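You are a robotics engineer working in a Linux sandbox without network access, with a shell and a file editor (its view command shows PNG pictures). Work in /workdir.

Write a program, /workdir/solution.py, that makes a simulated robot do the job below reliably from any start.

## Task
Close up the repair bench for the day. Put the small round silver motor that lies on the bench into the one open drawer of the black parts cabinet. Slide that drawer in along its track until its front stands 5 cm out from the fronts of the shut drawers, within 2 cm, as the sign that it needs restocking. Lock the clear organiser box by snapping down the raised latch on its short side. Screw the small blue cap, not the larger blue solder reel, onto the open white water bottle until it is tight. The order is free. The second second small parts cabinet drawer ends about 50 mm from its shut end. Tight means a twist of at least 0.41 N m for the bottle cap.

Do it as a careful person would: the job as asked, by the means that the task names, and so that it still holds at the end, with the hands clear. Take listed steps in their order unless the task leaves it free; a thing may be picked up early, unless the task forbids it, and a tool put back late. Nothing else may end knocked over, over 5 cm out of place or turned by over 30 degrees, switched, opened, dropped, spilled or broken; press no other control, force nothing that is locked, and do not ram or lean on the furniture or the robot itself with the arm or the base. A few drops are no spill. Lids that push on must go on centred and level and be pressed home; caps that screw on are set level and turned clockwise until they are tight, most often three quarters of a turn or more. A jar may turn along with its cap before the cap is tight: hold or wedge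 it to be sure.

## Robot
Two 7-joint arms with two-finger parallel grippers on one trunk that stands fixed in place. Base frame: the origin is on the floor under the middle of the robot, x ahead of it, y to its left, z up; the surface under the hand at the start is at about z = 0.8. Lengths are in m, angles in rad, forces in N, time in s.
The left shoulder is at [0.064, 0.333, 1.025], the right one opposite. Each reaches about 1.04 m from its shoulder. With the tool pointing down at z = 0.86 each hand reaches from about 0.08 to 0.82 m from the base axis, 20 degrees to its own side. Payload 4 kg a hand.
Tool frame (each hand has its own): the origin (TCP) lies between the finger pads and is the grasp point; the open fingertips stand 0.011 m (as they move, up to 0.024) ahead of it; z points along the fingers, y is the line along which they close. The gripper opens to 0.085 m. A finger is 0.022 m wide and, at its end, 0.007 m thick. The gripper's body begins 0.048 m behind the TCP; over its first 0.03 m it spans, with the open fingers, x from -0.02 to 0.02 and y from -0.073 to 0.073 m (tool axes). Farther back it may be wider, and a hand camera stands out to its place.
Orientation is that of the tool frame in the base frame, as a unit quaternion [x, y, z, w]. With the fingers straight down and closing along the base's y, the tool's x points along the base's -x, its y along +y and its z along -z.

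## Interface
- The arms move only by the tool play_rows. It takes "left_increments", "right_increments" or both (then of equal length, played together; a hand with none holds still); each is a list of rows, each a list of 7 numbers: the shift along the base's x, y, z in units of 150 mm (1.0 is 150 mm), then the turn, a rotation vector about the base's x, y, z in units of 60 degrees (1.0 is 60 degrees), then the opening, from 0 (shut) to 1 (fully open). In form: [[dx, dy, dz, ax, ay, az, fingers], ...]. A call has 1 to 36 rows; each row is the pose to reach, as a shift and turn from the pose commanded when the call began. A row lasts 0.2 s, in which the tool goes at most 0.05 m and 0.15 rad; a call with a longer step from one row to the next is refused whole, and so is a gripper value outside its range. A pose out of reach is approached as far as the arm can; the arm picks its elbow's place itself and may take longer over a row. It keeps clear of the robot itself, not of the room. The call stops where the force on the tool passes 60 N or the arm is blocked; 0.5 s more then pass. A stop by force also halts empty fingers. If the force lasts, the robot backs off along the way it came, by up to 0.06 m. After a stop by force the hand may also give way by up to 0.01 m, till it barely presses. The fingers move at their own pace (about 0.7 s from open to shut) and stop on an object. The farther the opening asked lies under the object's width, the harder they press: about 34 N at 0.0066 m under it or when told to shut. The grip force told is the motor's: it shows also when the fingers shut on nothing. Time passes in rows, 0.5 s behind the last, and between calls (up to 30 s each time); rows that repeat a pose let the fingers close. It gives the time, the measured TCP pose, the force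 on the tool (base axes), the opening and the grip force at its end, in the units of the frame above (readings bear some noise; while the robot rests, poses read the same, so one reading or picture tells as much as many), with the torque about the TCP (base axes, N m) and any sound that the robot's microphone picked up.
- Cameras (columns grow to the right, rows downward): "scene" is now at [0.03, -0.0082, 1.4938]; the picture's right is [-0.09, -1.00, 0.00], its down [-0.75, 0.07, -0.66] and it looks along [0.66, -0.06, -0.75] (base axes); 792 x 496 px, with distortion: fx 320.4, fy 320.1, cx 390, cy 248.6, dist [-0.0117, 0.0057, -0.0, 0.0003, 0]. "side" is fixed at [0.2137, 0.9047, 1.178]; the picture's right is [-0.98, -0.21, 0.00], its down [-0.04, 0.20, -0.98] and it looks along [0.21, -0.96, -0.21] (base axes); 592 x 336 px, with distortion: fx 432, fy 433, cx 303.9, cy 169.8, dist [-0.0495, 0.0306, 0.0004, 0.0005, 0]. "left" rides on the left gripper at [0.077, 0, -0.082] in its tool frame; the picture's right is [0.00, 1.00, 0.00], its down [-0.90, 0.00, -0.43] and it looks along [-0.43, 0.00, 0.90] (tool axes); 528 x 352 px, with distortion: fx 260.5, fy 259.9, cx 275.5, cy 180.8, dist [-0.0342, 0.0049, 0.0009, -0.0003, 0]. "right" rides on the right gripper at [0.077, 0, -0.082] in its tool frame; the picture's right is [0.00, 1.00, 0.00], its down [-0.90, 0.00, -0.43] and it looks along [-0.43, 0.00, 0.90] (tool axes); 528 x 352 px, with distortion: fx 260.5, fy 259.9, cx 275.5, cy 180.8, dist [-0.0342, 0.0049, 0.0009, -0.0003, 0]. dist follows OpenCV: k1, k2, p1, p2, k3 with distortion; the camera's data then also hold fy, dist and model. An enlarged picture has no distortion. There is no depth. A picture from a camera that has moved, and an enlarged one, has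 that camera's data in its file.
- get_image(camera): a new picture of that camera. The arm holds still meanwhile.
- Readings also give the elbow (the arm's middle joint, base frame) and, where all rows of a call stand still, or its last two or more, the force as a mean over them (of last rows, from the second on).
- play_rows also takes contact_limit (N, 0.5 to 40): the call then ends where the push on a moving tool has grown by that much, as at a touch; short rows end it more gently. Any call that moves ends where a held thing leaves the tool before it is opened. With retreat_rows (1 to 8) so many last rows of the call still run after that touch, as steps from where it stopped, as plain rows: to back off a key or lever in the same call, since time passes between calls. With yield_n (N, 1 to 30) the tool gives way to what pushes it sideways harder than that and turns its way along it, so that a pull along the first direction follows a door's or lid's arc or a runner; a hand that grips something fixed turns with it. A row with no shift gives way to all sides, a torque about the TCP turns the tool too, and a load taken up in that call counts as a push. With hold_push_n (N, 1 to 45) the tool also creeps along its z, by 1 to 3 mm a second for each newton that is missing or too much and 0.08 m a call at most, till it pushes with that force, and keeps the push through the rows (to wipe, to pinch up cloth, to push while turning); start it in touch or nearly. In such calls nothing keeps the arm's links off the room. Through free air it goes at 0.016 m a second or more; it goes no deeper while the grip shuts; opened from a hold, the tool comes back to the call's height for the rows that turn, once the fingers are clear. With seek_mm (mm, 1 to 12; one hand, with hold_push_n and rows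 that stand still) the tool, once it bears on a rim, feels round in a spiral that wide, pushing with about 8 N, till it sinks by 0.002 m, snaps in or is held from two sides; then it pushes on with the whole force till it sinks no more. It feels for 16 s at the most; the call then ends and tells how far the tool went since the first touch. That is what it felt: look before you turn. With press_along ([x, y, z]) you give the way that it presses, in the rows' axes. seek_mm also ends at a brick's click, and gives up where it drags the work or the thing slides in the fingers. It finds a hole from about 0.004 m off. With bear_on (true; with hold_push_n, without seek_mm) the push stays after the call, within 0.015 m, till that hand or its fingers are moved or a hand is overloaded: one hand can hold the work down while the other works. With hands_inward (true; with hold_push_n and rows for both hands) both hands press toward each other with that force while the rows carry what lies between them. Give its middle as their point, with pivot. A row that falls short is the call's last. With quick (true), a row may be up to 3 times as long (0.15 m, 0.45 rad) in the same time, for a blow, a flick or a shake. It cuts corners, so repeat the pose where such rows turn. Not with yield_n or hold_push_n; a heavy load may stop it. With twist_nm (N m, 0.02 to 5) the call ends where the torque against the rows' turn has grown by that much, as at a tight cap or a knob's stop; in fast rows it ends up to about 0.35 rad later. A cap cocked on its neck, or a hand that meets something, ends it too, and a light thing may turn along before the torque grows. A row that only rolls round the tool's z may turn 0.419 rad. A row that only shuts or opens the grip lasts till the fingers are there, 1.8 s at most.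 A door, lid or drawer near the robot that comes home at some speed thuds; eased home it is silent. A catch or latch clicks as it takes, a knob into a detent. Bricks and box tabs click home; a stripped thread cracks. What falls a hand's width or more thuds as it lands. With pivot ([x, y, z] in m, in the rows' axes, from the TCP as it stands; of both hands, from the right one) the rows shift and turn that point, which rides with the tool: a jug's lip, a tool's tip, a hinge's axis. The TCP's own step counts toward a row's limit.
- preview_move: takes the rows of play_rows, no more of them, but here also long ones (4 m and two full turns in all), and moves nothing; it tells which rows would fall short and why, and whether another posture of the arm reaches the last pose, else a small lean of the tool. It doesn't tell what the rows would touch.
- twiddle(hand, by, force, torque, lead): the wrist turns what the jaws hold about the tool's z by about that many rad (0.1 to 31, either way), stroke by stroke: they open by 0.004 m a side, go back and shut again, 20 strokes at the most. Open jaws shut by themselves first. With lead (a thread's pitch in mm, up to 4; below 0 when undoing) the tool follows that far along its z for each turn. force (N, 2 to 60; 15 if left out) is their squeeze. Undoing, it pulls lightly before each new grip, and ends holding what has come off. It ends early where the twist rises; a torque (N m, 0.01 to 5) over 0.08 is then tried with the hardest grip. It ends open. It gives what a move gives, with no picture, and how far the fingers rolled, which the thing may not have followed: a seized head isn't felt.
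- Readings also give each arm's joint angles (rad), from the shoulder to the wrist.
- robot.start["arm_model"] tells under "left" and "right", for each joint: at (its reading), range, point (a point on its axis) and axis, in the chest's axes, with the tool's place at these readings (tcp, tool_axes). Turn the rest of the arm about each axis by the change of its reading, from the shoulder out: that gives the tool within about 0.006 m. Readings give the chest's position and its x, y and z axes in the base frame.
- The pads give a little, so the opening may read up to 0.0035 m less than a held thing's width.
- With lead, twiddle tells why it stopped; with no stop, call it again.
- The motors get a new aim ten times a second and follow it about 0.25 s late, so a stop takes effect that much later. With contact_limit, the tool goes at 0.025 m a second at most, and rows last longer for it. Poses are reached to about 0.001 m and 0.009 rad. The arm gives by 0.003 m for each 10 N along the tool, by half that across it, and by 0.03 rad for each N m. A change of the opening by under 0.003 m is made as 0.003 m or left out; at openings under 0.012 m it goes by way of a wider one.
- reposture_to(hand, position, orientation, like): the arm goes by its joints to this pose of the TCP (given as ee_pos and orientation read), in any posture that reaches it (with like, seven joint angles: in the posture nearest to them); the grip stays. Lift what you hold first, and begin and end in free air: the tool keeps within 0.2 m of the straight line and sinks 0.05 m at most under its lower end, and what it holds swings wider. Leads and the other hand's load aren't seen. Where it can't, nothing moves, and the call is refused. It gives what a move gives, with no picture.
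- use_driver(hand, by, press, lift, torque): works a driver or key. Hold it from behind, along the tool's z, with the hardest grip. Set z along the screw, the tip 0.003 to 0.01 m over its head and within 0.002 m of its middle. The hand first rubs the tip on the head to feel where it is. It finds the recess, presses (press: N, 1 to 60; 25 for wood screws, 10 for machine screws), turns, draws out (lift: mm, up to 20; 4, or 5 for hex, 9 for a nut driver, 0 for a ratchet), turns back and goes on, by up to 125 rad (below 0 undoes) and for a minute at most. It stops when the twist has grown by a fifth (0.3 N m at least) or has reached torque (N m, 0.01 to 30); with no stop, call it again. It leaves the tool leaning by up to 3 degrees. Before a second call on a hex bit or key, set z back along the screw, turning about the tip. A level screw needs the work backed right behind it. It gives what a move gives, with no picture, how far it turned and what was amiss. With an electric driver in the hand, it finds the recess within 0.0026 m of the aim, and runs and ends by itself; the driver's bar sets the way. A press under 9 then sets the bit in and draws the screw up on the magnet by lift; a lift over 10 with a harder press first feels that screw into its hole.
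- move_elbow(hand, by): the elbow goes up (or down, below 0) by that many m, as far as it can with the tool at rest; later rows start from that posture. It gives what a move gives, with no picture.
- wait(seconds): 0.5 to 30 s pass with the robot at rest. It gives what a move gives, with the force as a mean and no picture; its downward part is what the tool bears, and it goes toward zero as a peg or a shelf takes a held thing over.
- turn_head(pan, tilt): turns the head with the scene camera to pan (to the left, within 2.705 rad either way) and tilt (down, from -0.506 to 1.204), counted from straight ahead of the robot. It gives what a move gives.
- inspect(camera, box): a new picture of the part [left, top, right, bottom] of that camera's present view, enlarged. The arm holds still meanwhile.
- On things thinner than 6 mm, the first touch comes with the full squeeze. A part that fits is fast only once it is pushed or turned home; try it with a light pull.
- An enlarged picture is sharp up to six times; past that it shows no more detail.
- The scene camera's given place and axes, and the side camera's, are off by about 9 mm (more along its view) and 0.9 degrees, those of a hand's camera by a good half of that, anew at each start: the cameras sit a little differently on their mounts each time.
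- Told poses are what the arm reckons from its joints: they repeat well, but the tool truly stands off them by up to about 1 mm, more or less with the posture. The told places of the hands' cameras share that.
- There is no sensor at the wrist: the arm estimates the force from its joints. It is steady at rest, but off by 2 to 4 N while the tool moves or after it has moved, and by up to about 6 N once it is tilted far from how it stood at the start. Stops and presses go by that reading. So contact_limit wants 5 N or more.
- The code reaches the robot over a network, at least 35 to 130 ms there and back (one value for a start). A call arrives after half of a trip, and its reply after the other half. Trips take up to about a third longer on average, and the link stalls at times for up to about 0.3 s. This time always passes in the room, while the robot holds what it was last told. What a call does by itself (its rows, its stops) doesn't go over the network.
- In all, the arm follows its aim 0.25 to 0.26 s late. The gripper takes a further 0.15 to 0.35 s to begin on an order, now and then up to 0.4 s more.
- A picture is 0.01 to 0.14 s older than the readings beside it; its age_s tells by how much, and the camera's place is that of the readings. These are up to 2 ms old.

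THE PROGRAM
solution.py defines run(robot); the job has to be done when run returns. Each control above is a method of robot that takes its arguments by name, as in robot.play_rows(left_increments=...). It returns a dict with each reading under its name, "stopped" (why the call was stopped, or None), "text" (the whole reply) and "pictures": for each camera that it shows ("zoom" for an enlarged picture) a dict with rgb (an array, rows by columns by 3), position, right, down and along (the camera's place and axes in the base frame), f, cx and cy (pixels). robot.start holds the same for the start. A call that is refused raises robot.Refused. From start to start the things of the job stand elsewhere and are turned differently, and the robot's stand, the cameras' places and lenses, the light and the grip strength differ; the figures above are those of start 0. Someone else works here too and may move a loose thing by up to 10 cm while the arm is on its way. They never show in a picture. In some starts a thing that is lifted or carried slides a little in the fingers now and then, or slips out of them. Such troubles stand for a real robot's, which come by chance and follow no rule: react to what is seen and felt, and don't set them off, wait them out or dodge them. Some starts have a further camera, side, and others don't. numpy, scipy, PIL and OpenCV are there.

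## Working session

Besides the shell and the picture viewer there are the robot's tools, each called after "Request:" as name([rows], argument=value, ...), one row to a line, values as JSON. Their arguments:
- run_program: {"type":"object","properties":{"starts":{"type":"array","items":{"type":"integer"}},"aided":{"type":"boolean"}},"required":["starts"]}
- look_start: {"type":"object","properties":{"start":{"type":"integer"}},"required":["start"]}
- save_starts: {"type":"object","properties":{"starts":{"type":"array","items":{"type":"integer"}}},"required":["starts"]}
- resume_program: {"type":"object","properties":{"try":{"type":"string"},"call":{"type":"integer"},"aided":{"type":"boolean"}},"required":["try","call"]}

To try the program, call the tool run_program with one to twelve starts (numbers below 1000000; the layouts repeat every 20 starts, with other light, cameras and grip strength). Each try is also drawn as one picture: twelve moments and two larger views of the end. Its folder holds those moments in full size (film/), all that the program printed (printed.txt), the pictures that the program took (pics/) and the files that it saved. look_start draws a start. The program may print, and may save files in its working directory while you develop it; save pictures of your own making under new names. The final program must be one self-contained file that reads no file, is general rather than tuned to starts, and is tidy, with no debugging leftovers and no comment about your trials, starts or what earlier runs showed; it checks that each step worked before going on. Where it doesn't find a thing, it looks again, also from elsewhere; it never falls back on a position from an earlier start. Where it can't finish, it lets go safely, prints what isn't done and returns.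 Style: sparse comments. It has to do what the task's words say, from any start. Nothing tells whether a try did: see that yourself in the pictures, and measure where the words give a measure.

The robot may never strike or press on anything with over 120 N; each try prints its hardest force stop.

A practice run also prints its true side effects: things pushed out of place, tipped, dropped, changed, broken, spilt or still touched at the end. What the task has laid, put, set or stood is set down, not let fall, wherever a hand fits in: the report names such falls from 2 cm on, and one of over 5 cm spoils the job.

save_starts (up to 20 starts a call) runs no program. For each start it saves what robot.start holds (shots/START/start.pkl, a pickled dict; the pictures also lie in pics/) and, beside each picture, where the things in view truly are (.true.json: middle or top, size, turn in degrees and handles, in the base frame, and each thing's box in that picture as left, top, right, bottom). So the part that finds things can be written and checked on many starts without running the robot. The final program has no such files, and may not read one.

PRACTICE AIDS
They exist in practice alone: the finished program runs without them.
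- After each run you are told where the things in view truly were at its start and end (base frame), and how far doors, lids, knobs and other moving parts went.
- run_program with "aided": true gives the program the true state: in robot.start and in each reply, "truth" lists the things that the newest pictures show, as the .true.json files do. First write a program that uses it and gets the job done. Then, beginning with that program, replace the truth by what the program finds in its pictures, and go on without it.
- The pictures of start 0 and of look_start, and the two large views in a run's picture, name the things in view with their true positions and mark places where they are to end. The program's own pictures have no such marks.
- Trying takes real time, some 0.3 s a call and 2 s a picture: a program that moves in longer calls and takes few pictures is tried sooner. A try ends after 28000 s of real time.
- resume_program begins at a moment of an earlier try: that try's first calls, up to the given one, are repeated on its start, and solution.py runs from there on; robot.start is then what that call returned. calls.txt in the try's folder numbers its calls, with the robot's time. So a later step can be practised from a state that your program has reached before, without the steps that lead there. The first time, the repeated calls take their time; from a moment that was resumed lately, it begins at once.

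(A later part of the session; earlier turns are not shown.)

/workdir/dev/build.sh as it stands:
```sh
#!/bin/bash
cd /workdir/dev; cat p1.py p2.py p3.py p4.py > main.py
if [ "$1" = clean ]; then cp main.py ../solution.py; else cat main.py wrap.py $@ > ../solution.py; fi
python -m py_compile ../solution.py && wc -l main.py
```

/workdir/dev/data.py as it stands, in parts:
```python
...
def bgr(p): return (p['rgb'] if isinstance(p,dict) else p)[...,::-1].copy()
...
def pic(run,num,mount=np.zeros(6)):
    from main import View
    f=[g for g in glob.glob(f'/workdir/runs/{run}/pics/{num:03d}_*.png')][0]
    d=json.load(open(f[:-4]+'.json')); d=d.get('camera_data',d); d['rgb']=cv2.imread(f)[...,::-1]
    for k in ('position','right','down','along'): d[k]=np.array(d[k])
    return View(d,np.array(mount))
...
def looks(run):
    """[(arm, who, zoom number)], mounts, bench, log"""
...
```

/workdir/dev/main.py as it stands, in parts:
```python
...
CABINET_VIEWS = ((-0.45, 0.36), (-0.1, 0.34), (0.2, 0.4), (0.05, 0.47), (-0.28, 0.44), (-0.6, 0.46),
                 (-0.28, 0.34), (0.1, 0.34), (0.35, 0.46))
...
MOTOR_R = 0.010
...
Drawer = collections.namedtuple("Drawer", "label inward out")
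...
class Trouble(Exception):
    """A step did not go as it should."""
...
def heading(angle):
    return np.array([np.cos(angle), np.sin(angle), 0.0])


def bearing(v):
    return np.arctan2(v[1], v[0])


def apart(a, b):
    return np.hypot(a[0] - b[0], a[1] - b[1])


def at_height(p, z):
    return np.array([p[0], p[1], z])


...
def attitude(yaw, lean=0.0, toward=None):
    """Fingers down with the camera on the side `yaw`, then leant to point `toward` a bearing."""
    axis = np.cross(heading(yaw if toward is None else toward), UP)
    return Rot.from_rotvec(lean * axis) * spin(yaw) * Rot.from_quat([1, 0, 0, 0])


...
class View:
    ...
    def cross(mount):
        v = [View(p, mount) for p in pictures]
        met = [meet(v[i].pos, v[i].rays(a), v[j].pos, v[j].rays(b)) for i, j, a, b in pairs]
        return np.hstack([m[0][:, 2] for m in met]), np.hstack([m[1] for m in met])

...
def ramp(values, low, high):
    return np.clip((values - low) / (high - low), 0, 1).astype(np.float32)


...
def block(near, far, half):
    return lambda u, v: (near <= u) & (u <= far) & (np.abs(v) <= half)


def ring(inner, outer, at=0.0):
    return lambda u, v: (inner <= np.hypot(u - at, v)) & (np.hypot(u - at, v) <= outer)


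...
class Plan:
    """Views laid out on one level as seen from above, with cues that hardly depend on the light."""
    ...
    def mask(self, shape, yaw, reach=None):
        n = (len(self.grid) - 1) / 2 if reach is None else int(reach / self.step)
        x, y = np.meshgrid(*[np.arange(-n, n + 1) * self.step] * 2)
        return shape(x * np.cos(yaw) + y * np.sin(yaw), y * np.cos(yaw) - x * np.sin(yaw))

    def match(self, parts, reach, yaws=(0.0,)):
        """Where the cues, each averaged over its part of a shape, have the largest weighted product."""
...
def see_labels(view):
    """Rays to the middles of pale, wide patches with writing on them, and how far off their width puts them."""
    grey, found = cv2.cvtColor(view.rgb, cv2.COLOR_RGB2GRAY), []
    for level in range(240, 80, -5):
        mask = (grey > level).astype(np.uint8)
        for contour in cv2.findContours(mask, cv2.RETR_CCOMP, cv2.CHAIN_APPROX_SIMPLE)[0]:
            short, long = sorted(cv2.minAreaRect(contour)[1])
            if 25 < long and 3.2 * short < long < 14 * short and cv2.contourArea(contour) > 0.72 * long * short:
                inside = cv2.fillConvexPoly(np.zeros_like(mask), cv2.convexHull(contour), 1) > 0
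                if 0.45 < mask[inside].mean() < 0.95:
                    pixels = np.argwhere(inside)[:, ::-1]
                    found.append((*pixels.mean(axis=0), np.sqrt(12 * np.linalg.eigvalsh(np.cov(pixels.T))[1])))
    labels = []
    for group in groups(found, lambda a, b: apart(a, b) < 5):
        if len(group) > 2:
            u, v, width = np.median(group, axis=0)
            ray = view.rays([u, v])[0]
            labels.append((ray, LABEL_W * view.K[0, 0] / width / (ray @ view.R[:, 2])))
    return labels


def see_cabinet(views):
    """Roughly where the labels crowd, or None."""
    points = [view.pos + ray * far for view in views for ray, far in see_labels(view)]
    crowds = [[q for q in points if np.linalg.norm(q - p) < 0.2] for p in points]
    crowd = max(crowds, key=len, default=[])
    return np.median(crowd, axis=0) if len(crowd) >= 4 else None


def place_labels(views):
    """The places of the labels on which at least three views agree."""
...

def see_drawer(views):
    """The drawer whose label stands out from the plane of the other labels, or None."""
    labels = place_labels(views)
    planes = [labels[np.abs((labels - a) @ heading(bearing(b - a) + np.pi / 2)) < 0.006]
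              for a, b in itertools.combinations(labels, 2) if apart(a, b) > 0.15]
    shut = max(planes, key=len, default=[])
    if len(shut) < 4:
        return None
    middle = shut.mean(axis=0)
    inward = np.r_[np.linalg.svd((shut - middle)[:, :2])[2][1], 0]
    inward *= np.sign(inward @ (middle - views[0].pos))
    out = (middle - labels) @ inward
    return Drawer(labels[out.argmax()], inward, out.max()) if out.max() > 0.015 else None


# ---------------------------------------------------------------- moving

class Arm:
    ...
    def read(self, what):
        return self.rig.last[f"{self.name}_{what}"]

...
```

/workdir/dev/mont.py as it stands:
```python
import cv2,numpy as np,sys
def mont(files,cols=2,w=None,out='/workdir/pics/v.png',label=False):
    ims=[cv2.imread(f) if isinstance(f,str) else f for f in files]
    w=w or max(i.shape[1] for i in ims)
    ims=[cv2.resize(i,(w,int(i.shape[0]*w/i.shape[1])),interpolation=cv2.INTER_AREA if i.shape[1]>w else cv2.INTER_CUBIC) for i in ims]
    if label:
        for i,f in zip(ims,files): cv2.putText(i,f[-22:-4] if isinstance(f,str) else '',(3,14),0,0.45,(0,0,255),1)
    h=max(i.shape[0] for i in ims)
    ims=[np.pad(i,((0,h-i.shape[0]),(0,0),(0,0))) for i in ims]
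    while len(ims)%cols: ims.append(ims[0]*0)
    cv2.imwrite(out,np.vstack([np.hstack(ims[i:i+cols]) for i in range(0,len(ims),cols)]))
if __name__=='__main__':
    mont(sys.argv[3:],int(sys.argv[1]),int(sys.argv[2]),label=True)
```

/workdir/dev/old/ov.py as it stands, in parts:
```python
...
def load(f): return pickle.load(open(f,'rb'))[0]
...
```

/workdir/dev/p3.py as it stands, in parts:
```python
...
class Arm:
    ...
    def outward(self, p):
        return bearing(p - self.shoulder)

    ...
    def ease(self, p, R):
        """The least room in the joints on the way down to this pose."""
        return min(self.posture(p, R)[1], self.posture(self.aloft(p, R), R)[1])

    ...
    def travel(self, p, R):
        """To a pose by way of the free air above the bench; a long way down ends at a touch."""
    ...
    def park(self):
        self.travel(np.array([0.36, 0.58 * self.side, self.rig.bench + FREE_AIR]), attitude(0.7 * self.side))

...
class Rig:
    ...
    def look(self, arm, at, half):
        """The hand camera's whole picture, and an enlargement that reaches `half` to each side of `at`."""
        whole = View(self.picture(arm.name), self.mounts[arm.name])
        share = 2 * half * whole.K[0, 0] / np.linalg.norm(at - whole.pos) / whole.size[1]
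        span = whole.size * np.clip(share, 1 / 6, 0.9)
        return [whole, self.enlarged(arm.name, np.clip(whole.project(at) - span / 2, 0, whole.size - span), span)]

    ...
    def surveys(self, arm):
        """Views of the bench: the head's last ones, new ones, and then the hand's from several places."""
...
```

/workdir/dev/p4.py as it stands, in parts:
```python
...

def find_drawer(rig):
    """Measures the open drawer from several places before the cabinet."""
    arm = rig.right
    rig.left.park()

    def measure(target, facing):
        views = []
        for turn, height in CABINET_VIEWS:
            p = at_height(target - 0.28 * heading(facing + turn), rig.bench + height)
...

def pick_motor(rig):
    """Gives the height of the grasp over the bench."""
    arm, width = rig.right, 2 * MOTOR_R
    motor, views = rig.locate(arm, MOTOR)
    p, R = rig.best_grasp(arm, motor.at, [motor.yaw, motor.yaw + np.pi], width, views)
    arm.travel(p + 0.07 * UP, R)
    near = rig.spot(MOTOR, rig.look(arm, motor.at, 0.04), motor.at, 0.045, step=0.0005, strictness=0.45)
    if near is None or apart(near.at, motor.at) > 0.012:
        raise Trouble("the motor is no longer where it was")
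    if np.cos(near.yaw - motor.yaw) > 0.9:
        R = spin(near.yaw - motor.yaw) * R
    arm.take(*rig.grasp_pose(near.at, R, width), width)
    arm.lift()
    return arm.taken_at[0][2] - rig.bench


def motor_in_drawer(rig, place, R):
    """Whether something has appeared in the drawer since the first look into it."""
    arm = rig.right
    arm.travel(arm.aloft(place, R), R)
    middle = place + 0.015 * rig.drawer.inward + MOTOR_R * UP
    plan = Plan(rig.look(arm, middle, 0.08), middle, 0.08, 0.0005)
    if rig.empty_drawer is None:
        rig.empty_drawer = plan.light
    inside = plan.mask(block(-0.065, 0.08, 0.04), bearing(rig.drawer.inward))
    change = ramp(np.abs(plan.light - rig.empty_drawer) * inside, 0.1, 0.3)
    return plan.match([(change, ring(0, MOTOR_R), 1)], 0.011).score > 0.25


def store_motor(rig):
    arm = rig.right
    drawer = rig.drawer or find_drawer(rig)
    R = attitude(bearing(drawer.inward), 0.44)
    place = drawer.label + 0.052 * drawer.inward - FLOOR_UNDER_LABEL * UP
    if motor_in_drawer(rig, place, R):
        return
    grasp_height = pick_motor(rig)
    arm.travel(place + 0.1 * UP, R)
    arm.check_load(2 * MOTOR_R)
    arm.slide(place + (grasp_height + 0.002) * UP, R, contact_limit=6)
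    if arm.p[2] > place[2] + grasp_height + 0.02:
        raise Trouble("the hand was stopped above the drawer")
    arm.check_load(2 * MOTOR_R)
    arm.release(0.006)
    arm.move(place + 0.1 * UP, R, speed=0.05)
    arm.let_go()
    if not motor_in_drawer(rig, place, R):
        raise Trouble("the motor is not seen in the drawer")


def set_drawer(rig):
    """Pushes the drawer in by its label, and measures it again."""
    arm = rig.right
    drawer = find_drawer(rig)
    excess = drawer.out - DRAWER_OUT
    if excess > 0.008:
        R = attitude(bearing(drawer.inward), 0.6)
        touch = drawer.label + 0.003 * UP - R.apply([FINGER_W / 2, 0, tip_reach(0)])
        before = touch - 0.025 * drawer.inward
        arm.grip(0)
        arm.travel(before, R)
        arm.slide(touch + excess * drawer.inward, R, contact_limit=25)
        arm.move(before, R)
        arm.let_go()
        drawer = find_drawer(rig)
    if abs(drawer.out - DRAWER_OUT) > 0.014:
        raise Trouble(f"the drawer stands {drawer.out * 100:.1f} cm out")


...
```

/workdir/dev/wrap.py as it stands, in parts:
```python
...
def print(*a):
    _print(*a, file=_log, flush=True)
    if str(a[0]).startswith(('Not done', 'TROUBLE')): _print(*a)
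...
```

```bash
cd /workdir/dev && cp p2.py p2.bak && cp p4.py p4.bak && python - <<'EOF'
s=open('p2.py').read()
old=s[s.index('                if 0.45 < mask[inside].mean() < 0.95:'):s.index('                    pixels = np.argwhere(inside)')]
new='''                ink, paper = np.percentile(grey[inside], [5, 80])
                if 0.45 < mask[inside].mean() < 0.95 and ink < 0.78 * paper:
'''
s=s.replace(old,new)
old=s[s.index('def see_drawer(views):'):]
new='''def see_drawer(views):
    """The drawer whose label stands out from the plane of the others in one of their rows, or None."""
    labels = place_labels(views)
    planes = [labels[np.abs((labels - a) @ heading(bearing(b - a) + np.pi / 2)) < 0.006]
              for a, b in itertools.combinations(labels, 2) if apart(a, b) > 0.08]
    shut = max(planes, key=len, default=[])
    if len(shut) < 5:
        return None
    middle = shut.mean(axis=0)
    inward = np.r_[np.linalg.svd((shut - middle)[:, :2])[2][1], 0]
    inward *= np.sign(inward @ (middle - views[0].pos))
    out = (middle - labels) @ inward * (np.abs(labels[:, 2:] - shut[:, 2]).min(axis=1) < 0.004)
    return Drawer(labels[out.argmax()], inward, out.max()) if out.max() > 0.015 else None


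'''
s=s.replace(old,new)
open('p2.py','w').write(s)
EOF
tail -c 300 p2.bak | cat -A | tail -5; ./build.sh
cat > t_drawer.py <<'EOF'
from data import *
import main as M, pickle
from multiprocessing import Pool
S=pickle.load(open('sets.pkl','rb'))
def one(s):
    run,kind,ns,mount,line=s
    orig=M.see_labels; cache={}
    M.see_labels=lambda v: cache[id(v)] if id(v) in cache else cache.setdefault(id(v),orig(v))
    V=[pic(run,n,mount) for n in ns]; d=None; k=0
    for k in range(3,len(V)+1):
        d=M.see_drawer(V[:k])
        if d: break
    M.see_labels=orig
    return f"{kind[0]}{k}/{len(ns)} "+(f"{d.out*1000:.0f} y{d.label[1]*1000:.0f} z{d.label[2]*1000:.0f} a{M.bearing(d.inward)*1000:.0f}" if d else 'NONE')
runs_=sorted({s[0] for s in S})
T=[s for r in runs_ for s in [s for s in S if s[0]==r][:3]]
with Pool(4) as P: R=P.map(one,T)
for r in runs_: print(r[4:],' | '.join(x for s,x in zip(T,R) if s[0]==r))
EOF
nproc; timeout 550 python t_drawer.py
```

```text
    inward *= np.sign(inward @ (middle - views[0].pos))$
    out = (middle - labels) @ inward$
    return Drawer(labels[out.argmax()], inward, out.max()) if out.max() > 0.015 else None$
$
$
1218 main.py
2
start20 c4/5 122 y-281 z1002 a6 | f3/3 124 y-282 z1005 a2 | f3/3 52 y-282 z1004 a-3
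start41 c4/5 124 y-231 z1003 a8 | f3/3 125 y-231 z1005 a-5 | f3/3 51 y-231 z1004 a-1
start42 c3/3 NONE | f3/3 125 y-230 z1005 a1 | f3/3 126 y-230 z1004 a2
start41 c4/4 124 y-231 z1003 a2 | f3/3 124 y-232 z1004 a1 | f4/4 49 y-232 z1004 a-4
start42 c4/4 125 y-229 z1001 a-1 | f3/3 125 y-230 z1005 a-3 | f3/3 50 y-230 z1004 a-4
start43 c4/4 123 y-281 z1001 a7 | f3/3 124 y-281 z1003 a2 | f3/3 51 y-282 z1003 a2
start44 c4/4 121 y-282 z1002 a25 | f3/3 123 y-281 z1005 a4 | f3/3 52 y-282 z1003 a2
start45 c3/3 124 y-280 z1005 a3 | f3/3 122 y-281 z1005 a3 | f3/3 48 y-282 z1000 a-2
start46 c4/4 123 y-280 z1002 a8 | f3/3 125 y-281 z1004 a6 | f3/3 51 y-281 z1004 a1
start47 c4/4 122 y-280 z1007 a11 | f3/3 125 y-281 z1007 a-4 | f3/3 51 y-282 z1005 a-4
start48 c4/4 122 y-331 z1006 a21 | f3/3 124 y-331 z1006 a-4 | f3/3 51 y-332 z1007 a-2
start49 c4/4 124 y-282 z1006 a-4 | f3/5 126 y-282 z1006 a-4 | f3/3 51 y-282 z1007 a-4
start50 c4/4 125 y-333 z1004 a8 | f3/3 125 y-332 z1003 a-2 | f3/3 49 y-332 z1003 a-5
start51 c3/3 125 y-332 z1004 a2 | f3/3 125 y-332 z1005 a-1 | f3/3 51 y-332 z1004 a-1
start52 c4/5 122 y-280 z999 a2 | f3/3 126 y-282 z1003 a-11 | f3/3 49 y-282 z1003 a-4
start53 c4/4 123 y-231 z1001 a3 | f3/3 125 y-231 z1003 a2 | f3/3 50 y-231 z1003 a-2
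start54 c4/4 123 y-281 z1003 a5 | f3/3 124 y-282 z1004 a3 | f3/3 NONE
start29 c3/3 125 y-280 z1006 a4 | f3/3 125 y-280 z1006 a4 | f3/3 52 y-281 z1006 a1
start68 c4/4 125 y-332 z1004 a2 | f3/3 125 y-332 z1005 a-4 | f3/3 51 y-332 z1004 a-7
start72 c3/3 122 y-281 z1005 a15 | f3/3 125 y-282 z1005 a-6 | f3/3 51 y-282 z1006 a-4
start73 c4/4 121 y-235 z1008 a16 | f3/3 124 y-234 z1005 a-7 | f3/3 53 y-234 z1005 a-4
start74 c4/4 123 y-281 z1002 a9 | f3/3 126 y-282 z1003 a-4 | f3/3 48 y-282 z1003 a-7
start76 c4/4 128 y-284 z1002 a-2 | f3/3 126 y-283 z1003 a7 | f3/3 47 y-283 z1002 a6
start77 c3/3 124 y-330 z1004 a5 | f3/3 125 y-330 z1004 a-3 | f3/3 51 y-330 z1005 a1
start78 c3/3 125 y-280 z1005 a1 | f3/3 125 y-281 z1004 a0 | f3/3 50 y-281 z1003 a2
start79 c4/4 123 y-282 z1003 a4 | f3/3 124 y-283 z1005 a0 | f3/3 50 y-283 z1005 a-5
start90 c3/3 126 y-332 z1005 a-3 | f3/3 125 y-333 z1003 a-5 | f3/3 50 y-333 z1003 a-7
start93 c4/4 121 y-232 z1002 a15 | f3/3 125 y-233 z1003 a-2 | f3/3 51 y-233 z1004 a-9
start95 c5/6 118 y-281 z1003 a46 | c5/6 122 y-281 z1003 a17 | c5/6 123 y-281 z1005 a14
start100 c4/4 126 y-282 z1002 a10 | f3/3 128 y-282 z1003 a7 | f3/3 50 y-282 z1003 a26
start101 c4/4 127 y-233 z1006 a11 | f3/3 124 y-232 z1004 a1 | f3/3 52 y-231 z1004 a1
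start102 c4/4 127 y-230 z1004 a-15 | f5/5 NONE | c4/4 127 y-230 z1003 a-21
start103 c4/4 NONE | f3/3 124 y-282 z1004 a-7 | f3/3 51 y-282 z1004 a0
start104 c3/3 125 y-283 z1006 a-5 | f3/3 124 y-283 z1006 a-1 | f3/3 52 y-283 z1005 a-5
start95 c4/4 NONE | f3/3 125 y-280 z1005 a2 | f3/3 49 y-280 z1004 a1
```

```bash
cd /workdir/dev && python - <<'EOF'
s=open('p4.py').read()
old=s[s.index('def find_drawer(rig):'):s.index('def pick_motor(rig):')]
new='''def measure_drawer(rig, target, facing):
    """Looks at the cabinet from one place after another until the open drawer is made out; or gives None."""
    arm, views = rig.right, []
    for turn, height in CABINET_VIEWS:
        p = at_height(target - 0.28 * heading(facing + turn), rig.bench + height)
        R = attitude(facing + 0.6 * turn, 1.05)
        if arm.ease(p, R) < 0.05:
            continue
        arm.travel(p, R)
        views.append(rig.look(arm, target, 0.15)[1])
        drawer = see_drawer(views)
        if drawer is not None:
            return drawer
    return None


def drawer_guesses(rig):
    """The open drawer as it was last seen, and then as it shows from where each survey has the cabinet."""
    yield rig.drawer
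    for survey in rig.surveys(rig.right):
        cabinet = see_cabinet(survey)
        if cabinet is not None:
            yield measure_drawer(rig, cabinet, rig.right.outward(cabinet))


def find_drawer(rig):
    """Measures the open drawer from straight before it; it has to lie on the same track as the guess."""
    rig.left.park()
    for guess in filter(None, drawer_guesses(rig)):
        drawer = measure_drawer(rig, guess.label + guess.inward * guess.out / 2, bearing(guess.inward))
        if drawer is not None and np.linalg.norm(np.cross(drawer.label - guess.label, drawer.inward)) < 0.015:
            rig.drawer = drawer
            return drawer
    raise Trouble("the open drawer was not found")


'''
s=s.replace(old,new)
old=s[s.index('    plan = Plan(rig.look(arm, middle, 0.08), middle, 0.08, 0.0005)'):s.index('def store_motor(rig):')]
new='''    views = rig.look(arm, middle, 0.08)
    rig.empty_drawer = rig.empty_drawer or views
    before, now = (Plan(v, middle, 0.08, 0.0005) for v in (rig.empty_drawer, views))
    inside = now.mask(block(-0.065, 0.08, 0.04), bearing(rig.drawer.inward))
    change = ramp(np.abs(now.light - before.light) * inside, 0.1, 0.3)
    return now.match([(change, ring(0, MOTOR_R), 1)], 0.011).score > 0.25


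'''
s=s.replace(old,new)
s=s.replace('drawer = rig.drawer or find_drawer(rig)','drawer = find_drawer(rig)')
s=s.replace('place[2] + grasp_height + 0.02:','place[2] + grasp_height + 0.03:')
open('p4.py','w').write(s)
EOF
./build.sh; sed -i 's/m\[2\]==.measure./m[2].startswith("measure")/' mk_sets.py; grep -h "motor_in_drawer [TF]" ../runs/0{17,19,24,28,32}*/log.txt | sort | uniq -c | sort -k3,3 -k4,4 | awk '{printf "%s:%s(%s) ", $3,$4,$1}'
```

```text
1221 main.py
False:0.00(16) False:0.01(3) False:0.02(2) False:0.03(6) False:0.04(1) False:0.05(3) False:0.06(2) False:0.08(1) False:0.09(1) False:0.12(2) True:0.26(1) True:0.47(1) True:0.59(1) True:0.61(1) True:0.62(1) True:0.63(1) True:0.67(1) True:0.69(2) True:0.71(1) True:0.73(1) True:0.89(2) 
```

```bash
cd /workdir/dev && grep -l "motor_in_drawer True 0.26" ../runs/*/log.txt; grep -l "motor_in_drawer False 0.12" ../runs/*/log.txt; cat > t_mid.py <<'EOF'
from data import *
import main as M
ims=[]
for run in sys.argv[1:]:
    L,mounts,bench,log=looks(run)
    names=sorted((int(p.split('/')[-1].split('_')[0]),p.split('_')[-1][:-4]) for p in glob.glob(f'/workdir/runs/{run}/pics/*.png'))
    pairs=[b[0] for a,b,c in zip(names,names[1:],names[2:]+[(0,'')]) if a[1] in('right','left') and b[1]=='zoom' and c[1]!='zoom']
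    who=re.findall(r'look (\w+) (\w+) t=',log)
    ns=[n for (a,w),n in zip(who,pairs) if w=='motor_in_drawer']
    print(run,ns,re.findall(r'motor_in_drawer ([TF].*)',log))
    for n in (ns[0],ns[1],ns[-1]): ims.append(bgr(pic(run,n).rgb))
mont(ims,3,528)
EOF
timeout 100 python t_mid.py $(grep -l -E "motor_in_drawer (True 0.26|False 0.12)" ../runs/*/log.txt | cut -d/ -f3)
```

```text
../runs/028_start79/log.txt
../runs/024_start72/log.txt
../runs/024_start73/log.txt
024_start72 [125, 150, 162, 189] ['False 0.00', 'False 0.12', 'False 0.09', 'True 0.62']
024_start73 [130, 148, 166, 184, 202, 219] ['False 0.00', 'False 0.03', 'False 0.06', 'False 0.05', 'False 0.03', 'False 0.12']
028_start79 [130, 158] ['False 0.00', 'True 0.26']
```

View /workdir/pics/v.png

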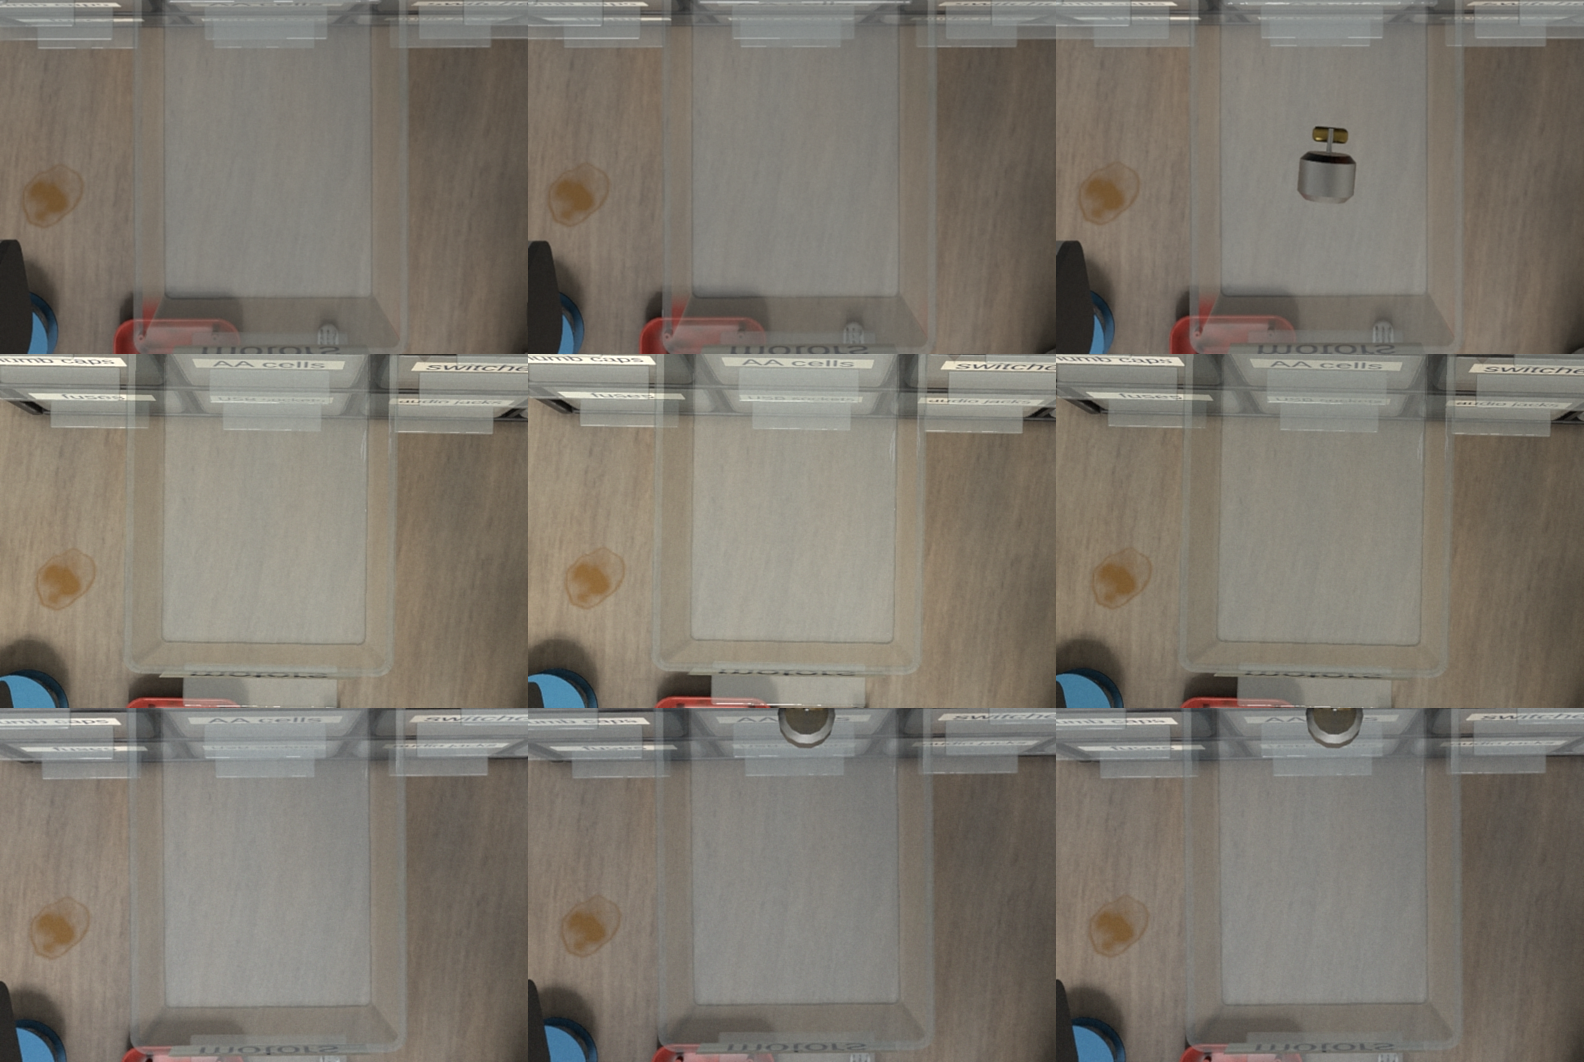

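```bash
cd /workdir/dev && cat > t_mid2.py <<'EOF'
from data import *
import main as M
res={}
for f in sorted(glob.glob('/workdir/runs/0*/log.txt')):
    run=f.split('/')[-2]; log=open(f).read()
    if 'look right motor_in_drawer' not in log or log.count('calibrate [')<2: continue
    L,mounts,bench,log=looks(run)
    names=sorted((int(p.split('/')[-1].split('_')[0]),p.split('_')[-1][:-4]) for p in glob.glob(f'/workdir/runs/{run}/pics/*.png'))
    pairs=[(a[0],b[0]) for a,b,c in zip(names,names[1:],names[2:]+[(0,'')]) if a[1] in('right','left') and b[1]=='zoom' and c[1]!='zoom']
    who=re.findall(r'look (\w+) (\w+) t=',log)
    ns=[n for (a,w),n in zip(who,pairs) if w=='motor_in_drawer']
    m=re.search(r'label=array\(\[(.*?)\]\), inward=array\(\[(.*?)\]',log)
    lab,inw=(np.array(m[i].split(','),float) for i in (1,2))
    middle=lab+0.067*inw+(0.01-0.046)*M.UP
    V=[[pic(run,k,mounts['right']) for k in n] for n in ns]
    out=[]
    for v,was in zip(V[1:],re.findall(r'motor_in_drawer ([TF].*)',log)[1:]):
        before,now=(M.Plan(x,middle,0.095,0.0005) for x in (V[0],v))
        inside=now.mask(M.block(-0.065,0.08,0.04),M.bearing(inw))
        near=np.ones((7,7))
        d=np.maximum(now.light-cv2.dilate(before.light,near),cv2.erode(before.light,near)-now.light)
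        sc=[now.match([(M.ramp(c*inside,0.1,0.3),M.ring(0,0.01),1)],0.011).score for c in (np.abs(now.light-before.light),d)]
        sc.append(now.match([(M.ramp(d*inside,0.07,0.2),M.ring(0,0.01),1)],0.011).score)
        out.append(f"{was[0]} "+"/".join(f"{s:.2f}" for s in sc))
    print(run,out)
EOF
timeout 500 python t_mid2.py
```

```text
019_start47 []
019_start48 []
019_start49 []
019_start50 []
019_start51 []
019_start52 []
019_start53 []
019_start54 []
024_start29 ['T 0.79/0.73/0.94']
024_start68 ['F 0.01/0.00/0.00', 'F 0.02/0.00/0.00', 'T 0.73/0.69/0.77']
024_start72 ['F 0.03/0.01/0.02', 'F 0.02/0.00/0.01', 'T 0.64/0.61/0.76']
024_start73 ['F 0.06/0.03/0.05', 'F 0.07/0.01/0.02', 'F 0.04/0.01/0.02', 'F 0.01/0.00/0.00', 'F 0.07/0.00/0.01']
024_start74 ['T 0.65/0.56/0.76']
024_start76 ['F 0.03/0.00/0.01', 'F 0.02/0.00/0.00', 'T 0.70/0.66/0.77']
028_start77 ['T 0.65/0.62/0.71']
028_start78 ['T 0.73/0.66/0.85']
028_start79 ['T 0.89/0.85/0.89']
028_start90 ['T 0.57/0.55/0.68']
028_start93 ['T 0.90/0.87/0.90']
032_start100 ['T 0.70/0.66/0.86']
032_start101 ['T 0.45/0.39/0.56']
032_start103 ['F 0.01/0.00/0.00', 'F 0.07/0.01/0.04', 'F 0.02/0.00/0.01', 'F 0.04/0.01/0.02', 'F 0.03/0.02/0.03']
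032_start104 ['T 0.60/0.55/0.68']
032_start95 ['F 0.03/0.00/0.00', 'F 0.05/0.03/0.03', 'F 0.06/0.01/0.02', 'F 0.07/0.03/0.04', 'F 0.07/0.00/0.00']
```

```bash
cd /workdir/dev && python - <<'EOF'
s=open('p4.py').read()
old=s[s.index('    before, now = (Plan(v, middle, 0.08, 0.0005)'):s.index('def store_motor(rig):')]
new='''    before, now = (Plan(v, middle, 0.095, 0.0005) for v in (rig.empty_drawer, views))
    slack = np.ones((7, 7))
    change = np.maximum(now.light - cv2.dilate(before.light, slack), cv2.erode(before.light, slack) - now.light)
    inside = now.mask(block(-0.065, 0.08, 0.04), bearing(rig.drawer.inward))
    return now.match([(ramp(change * inside, 0.07, 0.2), ring(0, MOTOR_R), 1)], 0.011).score > 0.25


'''
s=s.replace(old,new)
open('p4.py','w').write(s)
EOF
./build.sh
```

```text
1222 main.py
```

Request:
run_program(starts=[95,102,103,105,106,107], aided=true)

```text
start 95: the program ran to its end; ended at 602 s after 287 calls; force stops 0; side effects: none; picture: runs/033_start95/film.png
truly, at the start (base frame, m): rumble motor middle [0.382, -0.306, 0.81], turned -31.0 degrees; second second small parts cabinet drawer inside top [0.837, -0.282, 0.958], turned -90.0 degrees; second second small parts cabinet drawer middle [0.835, -0.282, 0.975], slid to 0.1248 (shut 0.0, open 0.125); organiser latch middle [0.647, 0.315, 0.845], turned to 80.0 degrees (shut 0.0, open 80.0); water bottle middle [0.389, 0.325, 0.914], turned 97.0 degrees; bottle cap middle [0.37, -0.04, 0.808], turned -90.0 degrees
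truly, at the end (base frame, m): rumble motor middle [0.908, -0.281, 0.968], turned -1.0 degrees; second second small parts cabinet drawer inside top [0.914, -0.282, 0.958], turned -90.0 degrees; second second small parts cabinet drawer middle [0.912, -0.282, 0.975], slid to 0.0479 (shut 0.0, open 0.125); organiser latch middle [0.647, 0.326, 0.833], turned to -0.0 degrees (shut 0.0, open 80.0); water bottle middle [0.389, 0.325, 0.914], turned 96.0 degrees; bottle cap middle [0.389, 0.325, 1.023], turned 141.0 degrees; spray bottle trigger middle [0.665, -0.438, 1.025], turned to -0.0 degrees (shut 0.0, open 20.0); compartment divider middle [0.59, 0.507, 0.821], turned -90.0 degrees; direction pad middle [0.577, 0.552, 0.806], turned -90.0 degrees; flex film bag middle [0.609, 0.482, 0.841], its own corners [[0.584, 0.519, 0.842], [0.588, 0.442, 0.837], [0.627, 0.452, 0.842], [0.636, 0.516, 0.841]], 100% lying open; repair ticket middle [0.55, -0.48, 0.8], turned -90.0 degrees; spray bottle middle [0.665, -0.475, 0.935], turned -90.0 degrees; flex film bag middle [0.616, 0.473, 0.84], its own corners [[0.581, 0.524, 0.841], [0.584, 0.427, 0.835], [0.648, 0.424, 0.841], [0.652, 0.517, 0.837]], 100% lying open; tested stamp middle [0.55, -0.385, 0.838], turned 0.0 degrees; direction pad middle [0.594, 0.526, 0.806], turned -65.0 degrees; organiser lid middle [0.637, 0.447, 0.849], turned to -0.0 degrees (shut 0.0, open 185.0)
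truly, parts that move: second second small parts cabinet drawer slides from 0 (shut) to 125 (open) mm: 124.8 at the start, 47.9 to 124.8 on the way, 47.9 at the end; organiser latch turns from 0 (shut) to 80 (open) degrees: 80 at the start, -0 to 80 on the way, -0 at the end; spray bottle trigger turns from 0 (shut) to 20 (open) degrees: -0 at the start, -0 to -0 on the way, -0 at the end; organiser lid turns from 0 (shut) to 185 (open) degrees: -0 at the start, -0 to -0 on the way, -0 at the end; top second small parts cabinet drawer slides from 0 (shut) to 125 (open) mm: 0 at the start, 0 to 0 on the way, 0 at the end; top left small parts cabinet drawer slides from 0 (shut) to 125 (open) mm: 0 at the start, 0 to 0 on the way, 0 at the end; top third small parts cabinet drawer slides from 0 (shut) to 125 (open) mm: 0 at the start, 0 to 0 on the way, 0 at the end; second third small parts cabinet drawer slides from 0 (shut) to 125 (open) mm: 0 at the start, 0 to 0 on the way, 0 at the end

start 102: the program ran to its end; ended at 567 s after 282 calls; force stops 0; side effects: none; picture: runs/033_start102/film.png
truly, at the start (base frame, m): rumble motor middle [0.465, -0.201, 0.81], turned 159.0 degrees; second second small parts cabinet drawer inside top [0.837, -0.232, 0.958], turned -90.0 degrees; second second small parts cabinet drawer middle [0.835, -0.232, 0.975], slid to 0.1248 (shut 0.0, open 0.125); organiser latch middle [0.647, 0.365, 0.845], turned to 80.0 degrees (shut 0.0, open 80.0); water bottle middle [0.413, 0.336, 0.914], turned 168.0 degrees; bottle cap middle [0.37, 0.01, 0.808], turned -90.0 degrees
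truly, at the end (base frame, m): rumble motor middle [0.9, -0.23, 0.968], turned 3.0 degrees; second second small parts cabinet drawer middle [0.91, -0.232, 0.975], slid to 0.0502 (shut 0.0, open 0.125); organiser latch middle [0.647, 0.376, 0.833], turned to -0.0 degrees (shut 0.0, open 80.0); water bottle middle [0.415, 0.338, 0.914], turned 160.0 degrees; bottle cap middle [0.415, 0.338, 1.024], turned 140.0 degrees; spray bottle trigger middle [0.665, -0.388, 1.025], turned to -0.0 degrees (shut 0.0, open 20.0); flex film bag middle [0.609, 0.532, 0.841], its own corners [[0.584, 0.569, 0.842], [0.588, 0.492, 0.837], [0.627, 0.502, 0.842], [0.636, 0.566, 0.841]], 100% lying open; compartment divider middle [0.59, 0.557, 0.821], turned -90.0 degrees; flex film bag middle [0.616, 0.523, 0.84], its own corners [[0.581, 0.574, 0.841], [0.584, 0.477, 0.835], [0.648, 0.474, 0.841], [0.652, 0.567, 0.837]], 100% lying open; direction pad middle [0.577, 0.602, 0.806], turned -90.0 degrees; direction pad middle [0.594, 0.576, 0.806], turned -65.0 degrees; organiser lid middle [0.637, 0.497, 0.849], turned to -0.0 degrees (shut 0.0, open 185.0); compartment divider middle [0.59, 0.441, 0.821], turned -90.0 degrees; repair ticket middle [0.55, -0.43, 0.8], turned -90.0 degrees; spray bottle middle [0.665, -0.425, 0.935], turned -90.0 degrees; boot-shaped trigger middle [0.63, 0.483, 0.824], turned -90.0 degrees
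truly, parts that move: second second small parts cabinet drawer slides from 0 (shut) to 125 (open) mm: 124.8 at the start, 50.2 to 124.8 on the way, 50.2 at the end; organiser latch turns from 0 (shut) to 80 (open) degrees: 80 at the start, -0 to 80 on the way, -0 at the end; spray bottle trigger turns from 0 (shut) to 20 (open) degrees: -0 at the start, -0 to -0 on the way, -0 at the end; organiser lid turns from 0 (shut) to 185 (open) degrees: -0 at the start, -0 to -0 on the way, -0 at the end; top second small parts cabinet drawer slides from 0 (shut) to 125 (open) mm: 0 at the start, 0 to 0 on the way, 0 at the end; top third small parts cabinet drawer slides from 0 (shut) to 125 (open) mm: 0 at the start, 0 to 0 on the way, 0 at the end; top left small parts cabinet drawer slides from 0 (shut) to 125 (open) mm: 0 at the start, 0 to 0 on the way, 0 at the end; second third small parts cabinet drawer slides from 0 (shut) to 125 (open) mm: 0 at the start, 0 to 0 on the way, 0 at the end

start 103: the program ran to its end; ended at 564 s after 286 calls; force stops 0; side effects: none; picture: runs/033_start103/film.png
truly, at the start (base frame, m): rumble motor middle [0.327, 0.058, 0.81], turned 28.0 degrees; second second small parts cabinet drawer inside top [0.837, -0.282, 0.958], turned -90.0 degrees; second second small parts cabinet drawer middle [0.835, -0.282, 0.975], slid to 0.1248 (shut 0.0, open 0.125); organiser latch middle [0.647, 0.315, 0.845], turned to 80.0 degrees (shut 0.0, open 80.0); water bottle middle [0.568, 0.185, 0.914], turned 89.0 degrees; bottle cap middle [0.37, -0.04, 0.808], turned -90.0 degrees
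truly, at the end (base frame, m): rumble motor middle [0.904, -0.269, 0.968], turned -2.0 degrees; second second small parts cabinet drawer middle [0.909, -0.282, 0.975], slid to 0.0509 (shut 0.0, open 0.125); organiser latch middle [0.647, 0.326, 0.833], turned to -0.0 degrees (shut 0.0, open 80.0); water bottle middle [0.567, 0.185, 0.914], turned 88.0 degrees; spray bottle trigger middle [0.665, -0.438, 1.025], turned to -0.0 degrees (shut 0.0, open 20.0); compartment divider middle [0.59, 0.507, 0.821], turned -90.0 degrees; direction pad middle [0.577, 0.552, 0.806], turned -90.0 degrees; flex film bag middle [0.609, 0.482, 0.841], its own corners [[0.584, 0.519, 0.842], [0.588, 0.442, 0.837], [0.627, 0.452, 0.842], [0.636, 0.516, 0.841]], 100% lying open; repair ticket middle [0.55, -0.48, 0.8], turned -90.0 degrees; spray bottle middle [0.665, -0.475, 0.935], turned -90.0 degrees; flex film bag middle [0.616, 0.473, 0.84], its own corners [[0.581, 0.524, 0.841], [0.584, 0.427, 0.835], [0.648, 0.424, 0.841], [0.652, 0.517, 0.837]], 100% lying open; tested stamp middle [0.55, -0.385, 0.838], turned 0.0 degrees; direction pad middle [0.594, 0.526, 0.806], turned -65.0 degrees; organiser lid middle [0.637, 0.447, 0.849], turned to -0.0 degrees (shut 0.0, open 185.0); compartment divider middle [0.59, 0.391, 0.821], turned -90.0 degrees; boot-shaped trigger middle [0.63, 0.433, 0.824], turned -90.0 degrees
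truly, parts that move: second second small parts cabinet drawer slides from 0 (shut) to 125 (open) mm: 124.8 at the start, 50.9 to 124.8 on the way, 50.9 at the end; organiser latch turns from 0 (shut) to 80 (open) degrees: 80 at the start, -0 to 80 on the way, -0 at the end; spray bottle trigger turns from 0 (shut) to 20 (open) degrees: -0 at the start, -0 to -0 on the way, -0 at the end; organiser lid turns from 0 (shut) to 185 (open) degrees: -0 at the start, -0 to -0 on the way, -0 at the end; top second small parts cabinet drawer slides from 0 (shut) to 125 (open) mm: 0 at the start, 0 to 0 on the way, 0 at the end; top left small parts cabinet drawer slides from 0 (shut) to 125 (open) mm: 0 at the start, 0 to 0 on the way, 0 at the end; top third small parts cabinet drawer slides from 0 (shut) to 125 (open) mm: 0 at the start, 0 to 0 on the way, 0 at the end; second third small parts cabinet drawer slides from 0 (shut) to 125 (open) mm: 0 at the start, 0 to 0 on the way, 0 at the end

start 105: the program ran to its end; ended at 575 s after 281 calls; force stops 0; side effects: none; picture: runs/033_start105/film.png
truly, at the start (base frame, m): rumble motor middle [0.401, -0.424, 0.81], turned -145.0 degrees; second second small parts cabinet drawer middle [0.785, -0.281, 0.975], slid to 0.1248 (shut 0.0, open 0.125); organiser latch middle [0.597, 0.315, 0.845], turned to 80.0 degrees (shut 0.0, open 80.0); water bottle middle [0.491, 0.156, 0.914], turned -172.0 degrees; bottle cap middle [0.32, -0.04, 0.808], turned -90.0 degrees; spray bottle trigger middle [0.615, -0.438, 1.025], turned to -0.0 degrees (shut 0.0, open 20.0); rear cover middle [0.53, -0.23, 0.808], turned -101.0 degrees
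truly, at the end (base frame, m): rumble motor middle [0.853, -0.28, 0.968], turned 1.0 degrees; second second small parts cabinet drawer middle [0.86, -0.281, 0.975], slid to 0.0503 (shut 0.0, open 0.125); organiser latch middle [0.597, 0.327, 0.833], turned to -0.0 degrees (shut 0.0, open 80.0); water bottle middle [0.49, 0.156, 0.914], turned -173.0 degrees; spray bottle trigger middle [0.615, -0.438, 1.025], turned to -0.0 degrees (shut 0.0, open 20.0); spray bottle middle [0.615, -0.475, 0.935], turned -90.0 degrees; flex film bag middle [0.559, 0.482, 0.841], its own corners [[0.534, 0.52, 0.842], [0.538, 0.442, 0.837], [0.577, 0.452, 0.842], [0.586, 0.516, 0.841]], 100% lying open; compartment divider middle [0.539, 0.507, 0.821], turned -90.0 degrees; direction pad middle [0.527, 0.552, 0.806], turned -90.0 degrees; flex film bag middle [0.566, 0.473, 0.84], its own corners [[0.531, 0.524, 0.841], [0.534, 0.427, 0.835], [0.598, 0.424, 0.841], [0.602, 0.517, 0.837]], 100% lying open; repair ticket middle [0.5, -0.48, 0.8], turned -90.0 degrees; direction pad middle [0.544, 0.526, 0.806], turned -65.0 degrees; organiser lid middle [0.587, 0.447, 0.849], turned to -0.0 degrees (shut 0.0, open 185.0); tested stamp middle [0.5, -0.385, 0.838], turned 0.0 degrees; battery cover middle [0.584, 0.499, 0.805], turned -91.0 degrees; compartment divider middle [0.539, 0.392, 0.821], turned -90.0 degrees
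truly, parts that move: second second small parts cabinet drawer slides from 0 (shut) to 125 (open) mm: 124.8 at the start, 50.3 to 124.8 on the way, 50.3 at the end; organiser latch turns from 0 (shut) to 80 (open) degrees: 80 at the start, -0 to 80 on the way, -0 at the end; spray bottle trigger turns from 0 (shut) to 20 (open) degrees: -0 at the start, -0 to -0 on the way, -0 at the end; organiser lid turns from 0 (shut) to 185 (open) degrees: -0 at the start, -0 to -0 on the way, -0 at the end; top second small parts cabinet drawer slides from 0 (shut) to 125 (open) mm: 0 at the start, 0 to 0 on the way, 0 at the end; top left small parts cabinet drawer slides from 0 (shut) to 125 (open) mm: 0 at the start, 0 to 0 on the way, 0 at the end; top third small parts cabinet drawer slides from 0 (shut) to 125 (open) mm: 0 at the start, 0 to 0 on the way, 0 at the end; second left small parts cabinet drawer slides from 0 (shut) to 125 (open) mm: 0 at the start, 0 to 0 on the way, 0 at the end

start 106: the program ran to its end; ended at 624 s after 309 calls; force stops 0; side effects: none; picture: runs/033_start106/film.png
truly, at the start (base frame, m): rumble motor middle [0.473, -0.034, 0.81], turned -178.0 degrees; second second small parts cabinet drawer inside top [0.787, -0.282, 0.958], turned -90.0 degrees; second second small parts cabinet drawer middle [0.785, -0.282, 0.975], slid to 0.1248 (shut 0.0, open 0.125); organiser latch middle [0.597, 0.315, 0.845], turned to 80.0 degrees (shut 0.0, open 80.0); water bottle middle [0.276, 0.333, 0.914], turned 129.0 degrees; bottle cap middle [0.32, -0.04, 0.808], turned -90.0 degrees; circuit board middle [0.53, -0.09, 0.809], turned -90.0 degrees
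truly, at the end (base frame, m): rumble motor middle [0.86, -0.251, 0.968], turned -1.0 degrees; second second small parts cabinet drawer middle [0.858, -0.282, 0.975], slid to 0.0513 (shut 0.0, open 0.125); organiser latch middle [0.597, 0.326, 0.833], turned to -0.0 degrees (shut 0.0, open 80.0); water bottle middle [0.276, 0.333, 0.914], turned 128.0 degrees; bottle cap middle [0.276, 0.333, 1.023], turned 145.0 degrees; spray bottle trigger middle [0.615, -0.438, 1.025], turned to -0.0 degrees (shut 0.0, open 20.0); spray bottle middle [0.615, -0.475, 0.935], turned -90.0 degrees; flex film bag middle [0.559, 0.482, 0.841], its own corners [[0.534, 0.519, 0.842], [0.538, 0.442, 0.837], [0.577, 0.452, 0.842], [0.586, 0.516, 0.841]], 100% lying open; compartment divider middle [0.54, 0.507, 0.821], turned -90.0 degrees; direction pad middle [0.527, 0.552, 0.806], turned -90.0 degrees; flex film bag middle [0.566, 0.473, 0.84], its own corners [[0.531, 0.524, 0.841], [0.534, 0.427, 0.835], [0.598, 0.424, 0.841], [0.602, 0.517, 0.837]], 100% lying open; repair ticket middle [0.5, -0.48, 0.8], turned -90.0 degrees; direction pad middle [0.544, 0.526, 0.806], turned -65.0 degrees; tested stamp middle [0.5, -0.385, 0.838], turned 0.0 degrees; organiser lid middle [0.587, 0.447, 0.849], turned to -0.0 degrees (shut 0.0, open 185.0); compartment divider middle [0.54, 0.391, 0.821], turned -90.0 degrees
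truly, parts that move: second second small parts cabinet drawer slides from 0 (shut) to 125 (open) mm: 124.8 at the start, 51.3 to 124.8 on the way, 51.3 at the end; organiser latch turns from 0 (shut) to 80 (open) degrees: 80 at the start, -0 to 80 on the way, -0 at the end; spray bottle trigger turns from 0 (shut) to 20 (open) degrees: -0 at the start, -0 to -0 on the way, -0 at the end; organiser lid turns from 0 (shut) to 185 (open) degrees: -0 at the start, -0 to -0 on the way, -0 at the end; top second small parts cabinet drawer slides from 0 (shut) to 125 (open) mm: 0 at the start, 0 to 0 on the way, 0 at the end; top third small parts cabinet drawer slides from 0 (shut) to 125 (open) mm: 0 at the start, 0 to 0 on the way, 0 at the end; top left small parts cabinet drawer slides from 0 (shut) to 125 (open) mm: 0 at the start, 0 to 0 on the way, 0 at the end; second third small parts cabinet drawer slides from 0 (shut) to 125 (open) mm: 0 at the start, 0 to 0 on the way, 0 at the end

start 107: the program ran to its end; ended at 576 s after 284 calls; force stops 0; side effects: none; picture: runs/033_start107/film.png
truly, at the start (base frame, m): rumble motor middle [0.334, -0.257, 0.81], turned -65.0 degrees; second second small parts cabinet drawer inside top [0.837, -0.282, 0.958], turned -90.0 degrees; second second small parts cabinet drawer middle [0.835, -0.282, 0.975], slid to 0.1248 (shut 0.0, open 0.125); organiser latch middle [0.647, 0.315, 0.845], turned to 80.0 degrees (shut 0.0, open 80.0); water bottle middle [0.537, 0.161, 0.914], turned 30.0 degrees; bottle cap middle [0.37, -0.04, 0.808], turned -90.0 degrees
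truly, at the end (base frame, m): rumble motor middle [0.908, -0.28, 0.968], turned -5.0 degrees; second second small parts cabinet drawer middle [0.908, -0.282, 0.975], slid to 0.052 (shut 0.0, open 0.125); organiser latch middle [0.647, 0.326, 0.833], turned to -0.0 degrees (shut 0.0, open 80.0); water bottle middle [0.534, 0.16, 0.914], turned 24.0 degrees; spray bottle trigger middle [0.665, -0.438, 1.025], turned to -0.0 degrees (shut 0.0, open 20.0); compartment divider middle [0.59, 0.507, 0.821], turned -90.0 degrees; direction pad middle [0.577, 0.552, 0.806], turned -90.0 degrees; flex film bag middle [0.609, 0.482, 0.841], its own corners [[0.584, 0.519, 0.842], [0.588, 0.442, 0.837], [0.627, 0.452, 0.842], [0.636, 0.516, 0.841]], 100% lying open; repair ticket middle [0.55, -0.48, 0.8], turned -90.0 degrees; spray bottle middle [0.665, -0.475, 0.935], turned -90.0 degrees; flex film bag middle [0.616, 0.473, 0.84], its own corners [[0.581, 0.524, 0.841], [0.584, 0.427, 0.835], [0.648, 0.424, 0.841], [0.652, 0.517, 0.837]], 100% lying open; direction pad middle [0.594, 0.526, 0.806], turned -65.0 degrees; tested stamp middle [0.55, -0.385, 0.838], turned 0.0 degrees; organiser lid middle [0.637, 0.447, 0.849], turned to -0.0 degrees (shut 0.0, open 185.0); compartment divider middle [0.59, 0.391, 0.821], turned -90.0 degrees; boot-shaped trigger middle [0.63, 0.433, 0.824], turned -90.0 degrees
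truly, parts that move: second second small parts cabinet drawer slides from 0 (shut) to 125 (open) mm: 124.8 at the start, 52 to 124.8 on the way, 52 at the end; organiser latch turns from 0 (shut) to 80 (open) degrees: 80 at the start, -0 to 80 on the way, -0 at the end; spray bottle trigger turns from 0 (shut) to 20 (open) degrees: -0 at the start, -0 to -0 on the way, -0 at the end; organiser lid turns from 0 (shut) to 185 (open) degrees: -0 at the start, -0 to -0 on the way, -0 at the end; top left small parts cabinet drawer slides from 0 (shut) to 125 (open) mm: 0 at the start, 0 to 0 on the way, 0 at the end; top second small parts cabinet drawer slides from 0 (shut) to 125 (open) mm: 0 at the start, 0 to 0 on the way, 0 at the end; top third small parts cabinet drawer slides from 0 (shut) to 125 (open) mm: 0 at the start, 0 to 0 on the way, 0 at the end; second third small parts cabinet drawer slides from 0 (shut) to 125 (open) mm: 0 at the start, 0 to 0 on the way, 0 at the end
```

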